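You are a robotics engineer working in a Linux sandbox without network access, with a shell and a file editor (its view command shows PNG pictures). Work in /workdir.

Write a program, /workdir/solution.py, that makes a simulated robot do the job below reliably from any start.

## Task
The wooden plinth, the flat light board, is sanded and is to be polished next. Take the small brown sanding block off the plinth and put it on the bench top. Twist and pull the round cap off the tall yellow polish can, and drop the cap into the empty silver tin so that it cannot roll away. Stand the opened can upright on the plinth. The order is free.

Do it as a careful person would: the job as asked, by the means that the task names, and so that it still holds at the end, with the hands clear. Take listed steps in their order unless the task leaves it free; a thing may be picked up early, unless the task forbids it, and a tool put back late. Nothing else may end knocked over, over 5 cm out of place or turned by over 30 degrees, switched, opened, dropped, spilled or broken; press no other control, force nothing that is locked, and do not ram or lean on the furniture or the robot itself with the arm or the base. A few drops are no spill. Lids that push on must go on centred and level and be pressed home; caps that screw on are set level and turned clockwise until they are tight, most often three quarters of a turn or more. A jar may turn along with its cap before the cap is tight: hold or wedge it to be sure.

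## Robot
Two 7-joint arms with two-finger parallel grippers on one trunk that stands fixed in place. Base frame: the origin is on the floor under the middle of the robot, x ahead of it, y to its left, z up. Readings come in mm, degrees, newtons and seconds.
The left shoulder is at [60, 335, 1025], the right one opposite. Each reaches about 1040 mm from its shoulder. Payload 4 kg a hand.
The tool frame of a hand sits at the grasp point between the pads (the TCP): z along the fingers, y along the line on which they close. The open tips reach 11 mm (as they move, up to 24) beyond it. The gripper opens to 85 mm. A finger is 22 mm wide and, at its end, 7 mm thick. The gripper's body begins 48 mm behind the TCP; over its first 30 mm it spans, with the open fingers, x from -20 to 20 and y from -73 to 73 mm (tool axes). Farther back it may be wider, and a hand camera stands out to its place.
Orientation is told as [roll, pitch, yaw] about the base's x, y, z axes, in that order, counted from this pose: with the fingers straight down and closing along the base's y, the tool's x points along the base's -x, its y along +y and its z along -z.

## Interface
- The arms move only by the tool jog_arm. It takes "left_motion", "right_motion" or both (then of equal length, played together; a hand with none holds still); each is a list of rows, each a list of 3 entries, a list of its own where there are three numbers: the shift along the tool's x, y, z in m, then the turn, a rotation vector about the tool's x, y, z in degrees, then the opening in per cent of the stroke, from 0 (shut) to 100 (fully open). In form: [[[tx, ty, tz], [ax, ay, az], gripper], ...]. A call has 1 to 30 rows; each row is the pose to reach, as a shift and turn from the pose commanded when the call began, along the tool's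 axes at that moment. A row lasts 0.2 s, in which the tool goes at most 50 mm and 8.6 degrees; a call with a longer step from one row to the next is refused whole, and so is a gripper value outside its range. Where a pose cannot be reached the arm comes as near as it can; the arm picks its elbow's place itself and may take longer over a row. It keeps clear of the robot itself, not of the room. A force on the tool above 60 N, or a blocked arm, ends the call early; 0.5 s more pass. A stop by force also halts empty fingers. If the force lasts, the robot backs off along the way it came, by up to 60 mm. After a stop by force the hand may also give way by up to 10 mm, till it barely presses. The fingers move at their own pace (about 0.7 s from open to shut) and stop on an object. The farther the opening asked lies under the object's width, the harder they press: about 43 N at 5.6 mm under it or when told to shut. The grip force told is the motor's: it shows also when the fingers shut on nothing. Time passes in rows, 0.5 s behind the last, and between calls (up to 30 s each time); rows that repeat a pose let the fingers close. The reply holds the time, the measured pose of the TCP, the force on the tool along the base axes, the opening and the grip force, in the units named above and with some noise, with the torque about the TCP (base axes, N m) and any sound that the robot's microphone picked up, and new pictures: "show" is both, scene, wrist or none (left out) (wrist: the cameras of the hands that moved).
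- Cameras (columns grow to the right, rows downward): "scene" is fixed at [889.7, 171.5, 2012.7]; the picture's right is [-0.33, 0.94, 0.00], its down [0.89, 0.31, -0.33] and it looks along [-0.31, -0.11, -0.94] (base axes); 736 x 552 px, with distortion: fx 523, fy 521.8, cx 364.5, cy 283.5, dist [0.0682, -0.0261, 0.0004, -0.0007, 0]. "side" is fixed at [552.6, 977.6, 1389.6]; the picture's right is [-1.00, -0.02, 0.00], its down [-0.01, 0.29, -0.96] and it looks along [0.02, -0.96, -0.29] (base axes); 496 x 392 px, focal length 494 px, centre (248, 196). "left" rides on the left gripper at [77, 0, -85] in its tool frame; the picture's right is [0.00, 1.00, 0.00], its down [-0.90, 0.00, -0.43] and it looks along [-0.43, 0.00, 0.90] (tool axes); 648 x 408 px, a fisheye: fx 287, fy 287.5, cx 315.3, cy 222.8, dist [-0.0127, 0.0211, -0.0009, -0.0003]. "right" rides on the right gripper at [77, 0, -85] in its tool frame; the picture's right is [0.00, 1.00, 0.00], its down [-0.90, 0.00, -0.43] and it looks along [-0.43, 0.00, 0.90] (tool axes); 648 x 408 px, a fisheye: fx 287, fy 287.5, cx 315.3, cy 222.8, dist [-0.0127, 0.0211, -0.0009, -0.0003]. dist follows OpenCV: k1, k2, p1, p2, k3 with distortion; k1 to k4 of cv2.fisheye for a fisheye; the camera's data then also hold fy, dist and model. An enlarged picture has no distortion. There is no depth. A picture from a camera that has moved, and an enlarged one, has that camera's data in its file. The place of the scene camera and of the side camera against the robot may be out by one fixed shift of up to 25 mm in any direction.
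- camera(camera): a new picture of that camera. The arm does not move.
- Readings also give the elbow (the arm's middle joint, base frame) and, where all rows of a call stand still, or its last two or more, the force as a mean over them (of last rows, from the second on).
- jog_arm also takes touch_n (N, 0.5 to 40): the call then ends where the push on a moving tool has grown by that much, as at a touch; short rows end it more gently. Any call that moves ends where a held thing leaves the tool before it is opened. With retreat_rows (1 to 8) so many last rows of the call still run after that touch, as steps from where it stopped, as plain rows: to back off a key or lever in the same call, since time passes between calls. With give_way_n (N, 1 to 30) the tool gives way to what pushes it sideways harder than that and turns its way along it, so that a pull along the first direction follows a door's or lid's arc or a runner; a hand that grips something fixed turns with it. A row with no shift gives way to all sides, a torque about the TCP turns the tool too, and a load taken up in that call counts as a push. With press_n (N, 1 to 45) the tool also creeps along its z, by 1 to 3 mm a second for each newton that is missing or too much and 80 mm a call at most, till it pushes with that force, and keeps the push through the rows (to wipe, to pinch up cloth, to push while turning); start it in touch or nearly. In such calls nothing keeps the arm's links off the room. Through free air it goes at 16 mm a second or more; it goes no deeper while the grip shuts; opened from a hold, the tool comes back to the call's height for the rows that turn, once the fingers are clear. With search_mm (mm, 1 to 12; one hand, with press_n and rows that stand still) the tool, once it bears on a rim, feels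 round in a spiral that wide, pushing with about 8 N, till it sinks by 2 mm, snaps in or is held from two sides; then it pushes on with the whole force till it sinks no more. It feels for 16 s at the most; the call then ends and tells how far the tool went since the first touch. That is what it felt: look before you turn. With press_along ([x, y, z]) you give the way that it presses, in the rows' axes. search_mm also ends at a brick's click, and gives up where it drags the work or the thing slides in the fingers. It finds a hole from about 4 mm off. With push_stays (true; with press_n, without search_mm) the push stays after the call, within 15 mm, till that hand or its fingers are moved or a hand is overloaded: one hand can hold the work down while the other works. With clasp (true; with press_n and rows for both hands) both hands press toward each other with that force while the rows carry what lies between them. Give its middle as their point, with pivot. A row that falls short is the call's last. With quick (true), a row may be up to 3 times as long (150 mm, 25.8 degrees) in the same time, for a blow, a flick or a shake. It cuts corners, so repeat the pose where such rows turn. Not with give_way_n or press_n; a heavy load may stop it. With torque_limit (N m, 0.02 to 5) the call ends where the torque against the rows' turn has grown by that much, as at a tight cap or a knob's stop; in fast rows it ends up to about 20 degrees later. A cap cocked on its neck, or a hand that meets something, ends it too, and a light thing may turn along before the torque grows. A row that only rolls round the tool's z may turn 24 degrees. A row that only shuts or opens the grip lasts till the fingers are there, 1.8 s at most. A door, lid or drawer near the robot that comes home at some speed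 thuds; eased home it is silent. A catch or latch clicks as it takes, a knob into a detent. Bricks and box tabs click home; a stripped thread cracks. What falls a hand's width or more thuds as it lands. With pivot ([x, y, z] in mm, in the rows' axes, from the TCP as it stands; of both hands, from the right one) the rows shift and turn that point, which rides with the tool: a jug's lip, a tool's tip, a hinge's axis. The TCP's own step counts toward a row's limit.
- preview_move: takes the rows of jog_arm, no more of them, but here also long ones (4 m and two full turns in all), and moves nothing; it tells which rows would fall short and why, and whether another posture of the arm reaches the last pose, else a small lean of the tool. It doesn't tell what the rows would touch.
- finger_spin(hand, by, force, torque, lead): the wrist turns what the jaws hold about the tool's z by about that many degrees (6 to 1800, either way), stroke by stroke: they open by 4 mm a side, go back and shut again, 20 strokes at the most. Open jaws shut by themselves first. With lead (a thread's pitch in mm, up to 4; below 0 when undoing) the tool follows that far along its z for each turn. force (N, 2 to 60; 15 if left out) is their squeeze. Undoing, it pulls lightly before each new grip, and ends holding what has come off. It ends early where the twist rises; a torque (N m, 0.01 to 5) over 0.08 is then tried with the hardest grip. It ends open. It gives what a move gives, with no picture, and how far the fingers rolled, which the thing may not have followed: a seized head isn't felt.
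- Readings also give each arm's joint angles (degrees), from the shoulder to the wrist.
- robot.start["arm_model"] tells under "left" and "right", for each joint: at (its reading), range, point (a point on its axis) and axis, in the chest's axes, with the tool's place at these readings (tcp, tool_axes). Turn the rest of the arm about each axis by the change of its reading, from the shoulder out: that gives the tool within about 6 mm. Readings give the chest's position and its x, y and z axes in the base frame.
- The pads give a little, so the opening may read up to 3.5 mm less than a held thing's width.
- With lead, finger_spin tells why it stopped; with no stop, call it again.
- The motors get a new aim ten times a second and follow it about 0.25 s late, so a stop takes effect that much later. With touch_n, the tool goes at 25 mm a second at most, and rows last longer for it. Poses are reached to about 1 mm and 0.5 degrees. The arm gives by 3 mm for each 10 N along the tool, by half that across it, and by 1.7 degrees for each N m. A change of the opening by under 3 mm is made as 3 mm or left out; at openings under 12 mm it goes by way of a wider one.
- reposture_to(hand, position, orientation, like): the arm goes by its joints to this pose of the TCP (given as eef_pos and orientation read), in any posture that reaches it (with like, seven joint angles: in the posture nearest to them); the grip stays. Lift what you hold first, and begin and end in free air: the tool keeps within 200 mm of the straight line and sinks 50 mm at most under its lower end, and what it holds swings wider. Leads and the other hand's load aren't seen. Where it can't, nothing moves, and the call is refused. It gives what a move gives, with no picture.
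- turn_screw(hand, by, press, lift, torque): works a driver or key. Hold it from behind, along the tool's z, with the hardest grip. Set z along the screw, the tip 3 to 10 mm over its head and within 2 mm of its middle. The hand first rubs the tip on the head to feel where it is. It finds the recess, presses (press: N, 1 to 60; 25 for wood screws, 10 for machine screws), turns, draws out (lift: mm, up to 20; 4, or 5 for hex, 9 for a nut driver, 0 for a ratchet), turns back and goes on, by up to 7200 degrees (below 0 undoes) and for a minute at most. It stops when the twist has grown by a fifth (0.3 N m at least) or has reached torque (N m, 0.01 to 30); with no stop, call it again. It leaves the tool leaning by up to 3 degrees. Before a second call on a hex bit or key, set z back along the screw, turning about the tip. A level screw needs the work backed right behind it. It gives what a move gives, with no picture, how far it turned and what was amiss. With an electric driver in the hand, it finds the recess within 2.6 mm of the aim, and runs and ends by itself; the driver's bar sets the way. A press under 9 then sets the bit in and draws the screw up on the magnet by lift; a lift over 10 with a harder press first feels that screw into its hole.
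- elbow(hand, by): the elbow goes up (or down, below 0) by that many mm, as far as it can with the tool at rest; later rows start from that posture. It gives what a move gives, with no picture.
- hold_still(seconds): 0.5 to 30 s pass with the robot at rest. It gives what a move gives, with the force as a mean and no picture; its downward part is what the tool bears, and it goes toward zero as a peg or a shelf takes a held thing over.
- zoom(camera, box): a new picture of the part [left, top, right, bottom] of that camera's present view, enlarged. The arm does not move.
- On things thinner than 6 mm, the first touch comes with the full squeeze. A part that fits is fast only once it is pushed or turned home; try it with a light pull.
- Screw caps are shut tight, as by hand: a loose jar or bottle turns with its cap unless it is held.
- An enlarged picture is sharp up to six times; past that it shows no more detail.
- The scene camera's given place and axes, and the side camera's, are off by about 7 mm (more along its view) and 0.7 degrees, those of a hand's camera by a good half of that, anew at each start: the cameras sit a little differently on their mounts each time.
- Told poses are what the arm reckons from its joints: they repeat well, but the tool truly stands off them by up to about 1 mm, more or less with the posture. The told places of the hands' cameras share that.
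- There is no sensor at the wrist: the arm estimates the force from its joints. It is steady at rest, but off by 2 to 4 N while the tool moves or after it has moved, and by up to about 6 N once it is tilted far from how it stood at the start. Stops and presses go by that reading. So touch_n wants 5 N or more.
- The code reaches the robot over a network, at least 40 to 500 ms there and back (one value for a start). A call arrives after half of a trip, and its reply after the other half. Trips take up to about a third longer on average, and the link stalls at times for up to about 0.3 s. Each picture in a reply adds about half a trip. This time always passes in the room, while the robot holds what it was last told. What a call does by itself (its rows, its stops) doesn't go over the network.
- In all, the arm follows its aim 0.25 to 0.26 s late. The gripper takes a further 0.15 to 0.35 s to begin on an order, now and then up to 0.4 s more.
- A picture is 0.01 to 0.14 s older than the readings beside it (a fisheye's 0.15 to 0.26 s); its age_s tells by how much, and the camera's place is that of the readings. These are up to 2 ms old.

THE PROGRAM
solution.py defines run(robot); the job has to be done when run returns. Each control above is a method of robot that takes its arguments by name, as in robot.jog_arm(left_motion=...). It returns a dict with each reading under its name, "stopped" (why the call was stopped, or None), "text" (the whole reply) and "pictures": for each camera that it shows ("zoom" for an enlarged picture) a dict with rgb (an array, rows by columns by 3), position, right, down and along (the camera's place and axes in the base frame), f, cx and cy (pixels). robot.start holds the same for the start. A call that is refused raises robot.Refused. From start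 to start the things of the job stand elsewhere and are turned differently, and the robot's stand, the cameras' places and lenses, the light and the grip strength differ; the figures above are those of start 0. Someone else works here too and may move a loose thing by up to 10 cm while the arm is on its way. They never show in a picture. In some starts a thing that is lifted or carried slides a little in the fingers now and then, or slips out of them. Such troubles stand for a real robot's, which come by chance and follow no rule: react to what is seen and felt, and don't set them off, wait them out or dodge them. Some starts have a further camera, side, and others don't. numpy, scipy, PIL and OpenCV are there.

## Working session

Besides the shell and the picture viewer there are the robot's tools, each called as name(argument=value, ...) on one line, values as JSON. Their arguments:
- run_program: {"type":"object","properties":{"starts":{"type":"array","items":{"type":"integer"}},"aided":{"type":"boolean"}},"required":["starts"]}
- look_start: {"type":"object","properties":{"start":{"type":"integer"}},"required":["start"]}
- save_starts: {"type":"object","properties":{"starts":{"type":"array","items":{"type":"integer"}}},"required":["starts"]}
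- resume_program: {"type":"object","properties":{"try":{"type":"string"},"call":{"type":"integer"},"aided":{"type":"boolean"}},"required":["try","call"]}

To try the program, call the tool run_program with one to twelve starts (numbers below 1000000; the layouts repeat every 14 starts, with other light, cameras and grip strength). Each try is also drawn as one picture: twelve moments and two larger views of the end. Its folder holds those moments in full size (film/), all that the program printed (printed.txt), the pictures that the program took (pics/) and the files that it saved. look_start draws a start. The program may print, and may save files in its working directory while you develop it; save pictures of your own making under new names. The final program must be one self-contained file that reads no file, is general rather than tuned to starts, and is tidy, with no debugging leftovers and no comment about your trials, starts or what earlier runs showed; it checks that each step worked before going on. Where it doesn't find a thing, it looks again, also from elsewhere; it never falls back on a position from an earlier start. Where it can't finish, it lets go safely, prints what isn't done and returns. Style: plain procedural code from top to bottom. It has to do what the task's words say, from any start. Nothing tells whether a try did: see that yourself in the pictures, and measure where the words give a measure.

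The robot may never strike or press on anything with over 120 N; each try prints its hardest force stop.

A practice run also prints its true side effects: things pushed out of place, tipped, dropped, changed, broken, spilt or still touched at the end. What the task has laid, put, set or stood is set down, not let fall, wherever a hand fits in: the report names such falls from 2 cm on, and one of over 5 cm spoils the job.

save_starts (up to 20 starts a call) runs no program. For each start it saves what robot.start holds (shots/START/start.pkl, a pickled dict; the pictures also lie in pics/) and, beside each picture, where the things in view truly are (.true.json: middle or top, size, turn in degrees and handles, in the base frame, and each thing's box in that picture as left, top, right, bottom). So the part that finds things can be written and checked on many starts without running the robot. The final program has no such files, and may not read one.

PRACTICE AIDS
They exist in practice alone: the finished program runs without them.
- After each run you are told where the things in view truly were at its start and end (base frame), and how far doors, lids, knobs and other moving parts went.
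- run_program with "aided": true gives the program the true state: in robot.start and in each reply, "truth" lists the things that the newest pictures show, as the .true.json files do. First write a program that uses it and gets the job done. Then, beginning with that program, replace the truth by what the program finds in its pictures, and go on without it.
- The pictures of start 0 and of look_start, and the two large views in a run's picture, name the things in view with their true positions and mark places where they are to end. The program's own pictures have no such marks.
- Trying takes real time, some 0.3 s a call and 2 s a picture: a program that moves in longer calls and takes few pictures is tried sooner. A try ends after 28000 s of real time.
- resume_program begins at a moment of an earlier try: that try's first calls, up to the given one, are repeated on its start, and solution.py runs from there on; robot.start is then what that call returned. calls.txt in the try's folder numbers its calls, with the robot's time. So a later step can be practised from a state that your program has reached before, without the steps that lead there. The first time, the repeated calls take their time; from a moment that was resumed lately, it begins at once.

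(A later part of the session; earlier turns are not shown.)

View /workdir/view/ends.png

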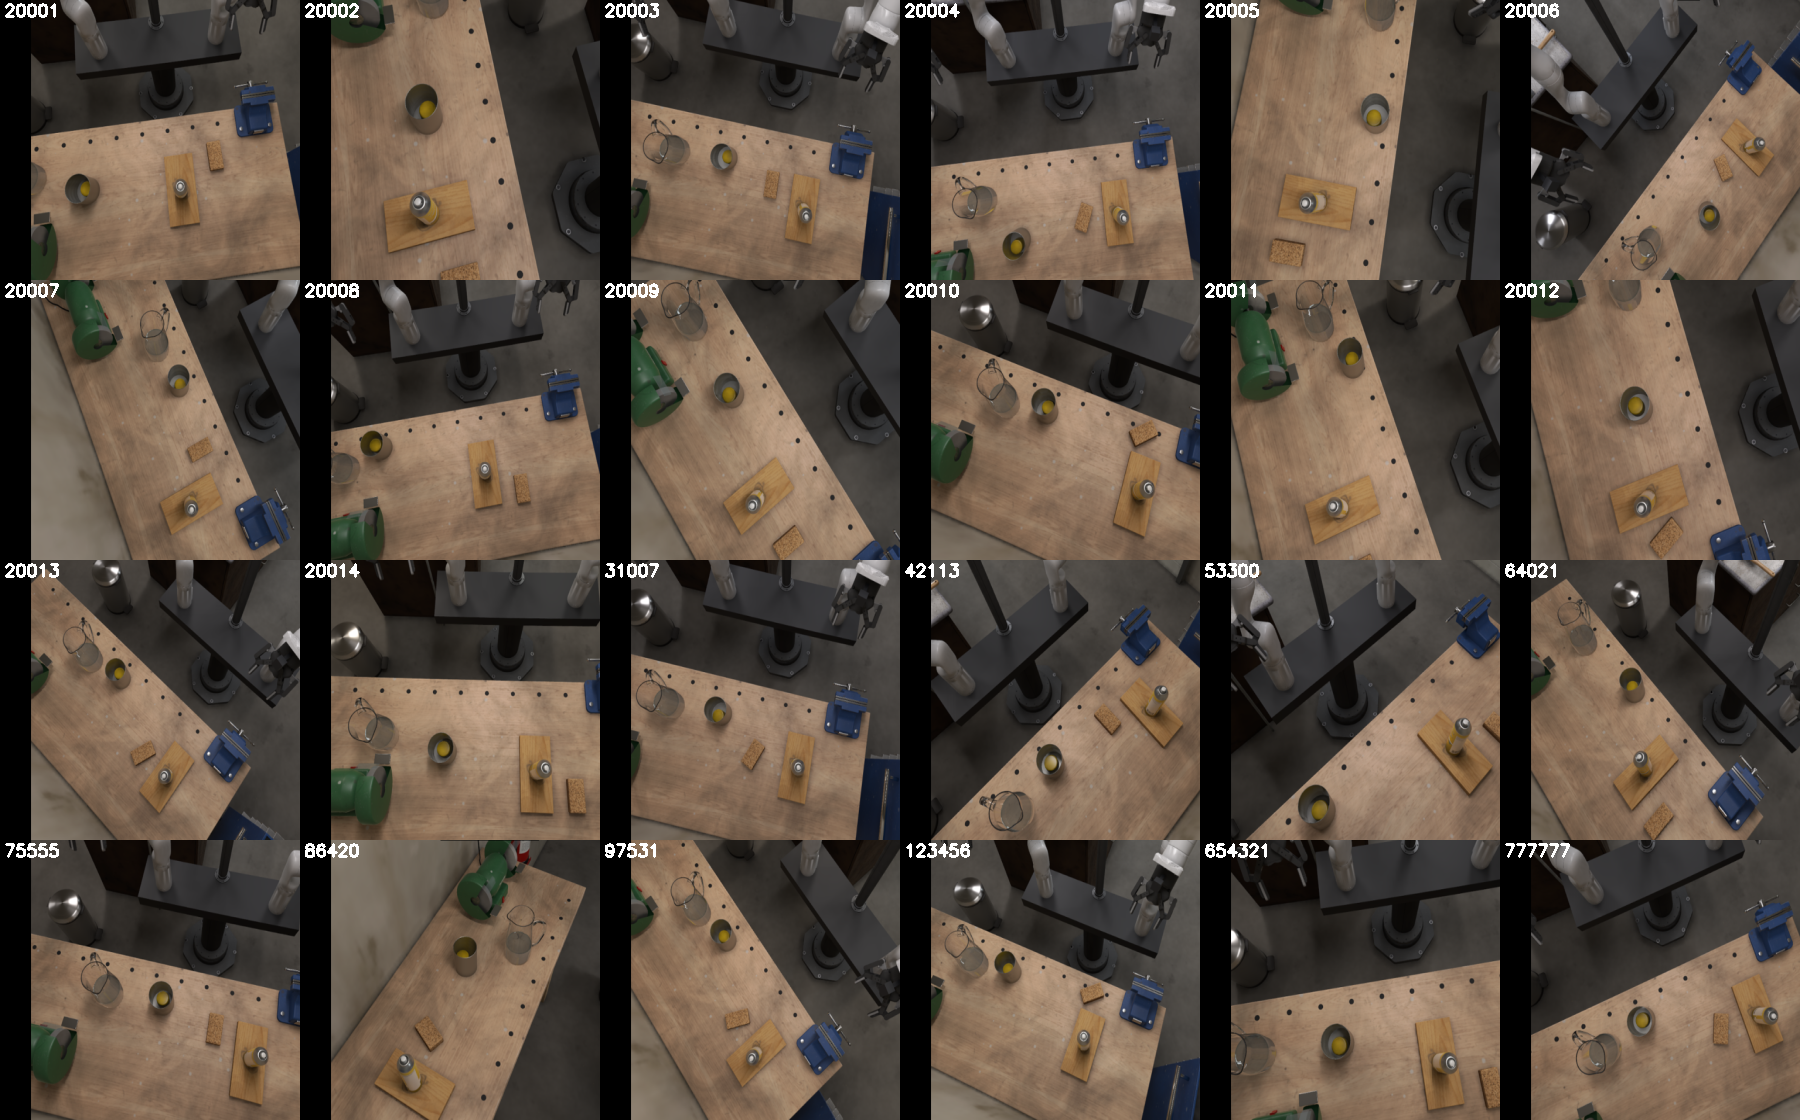

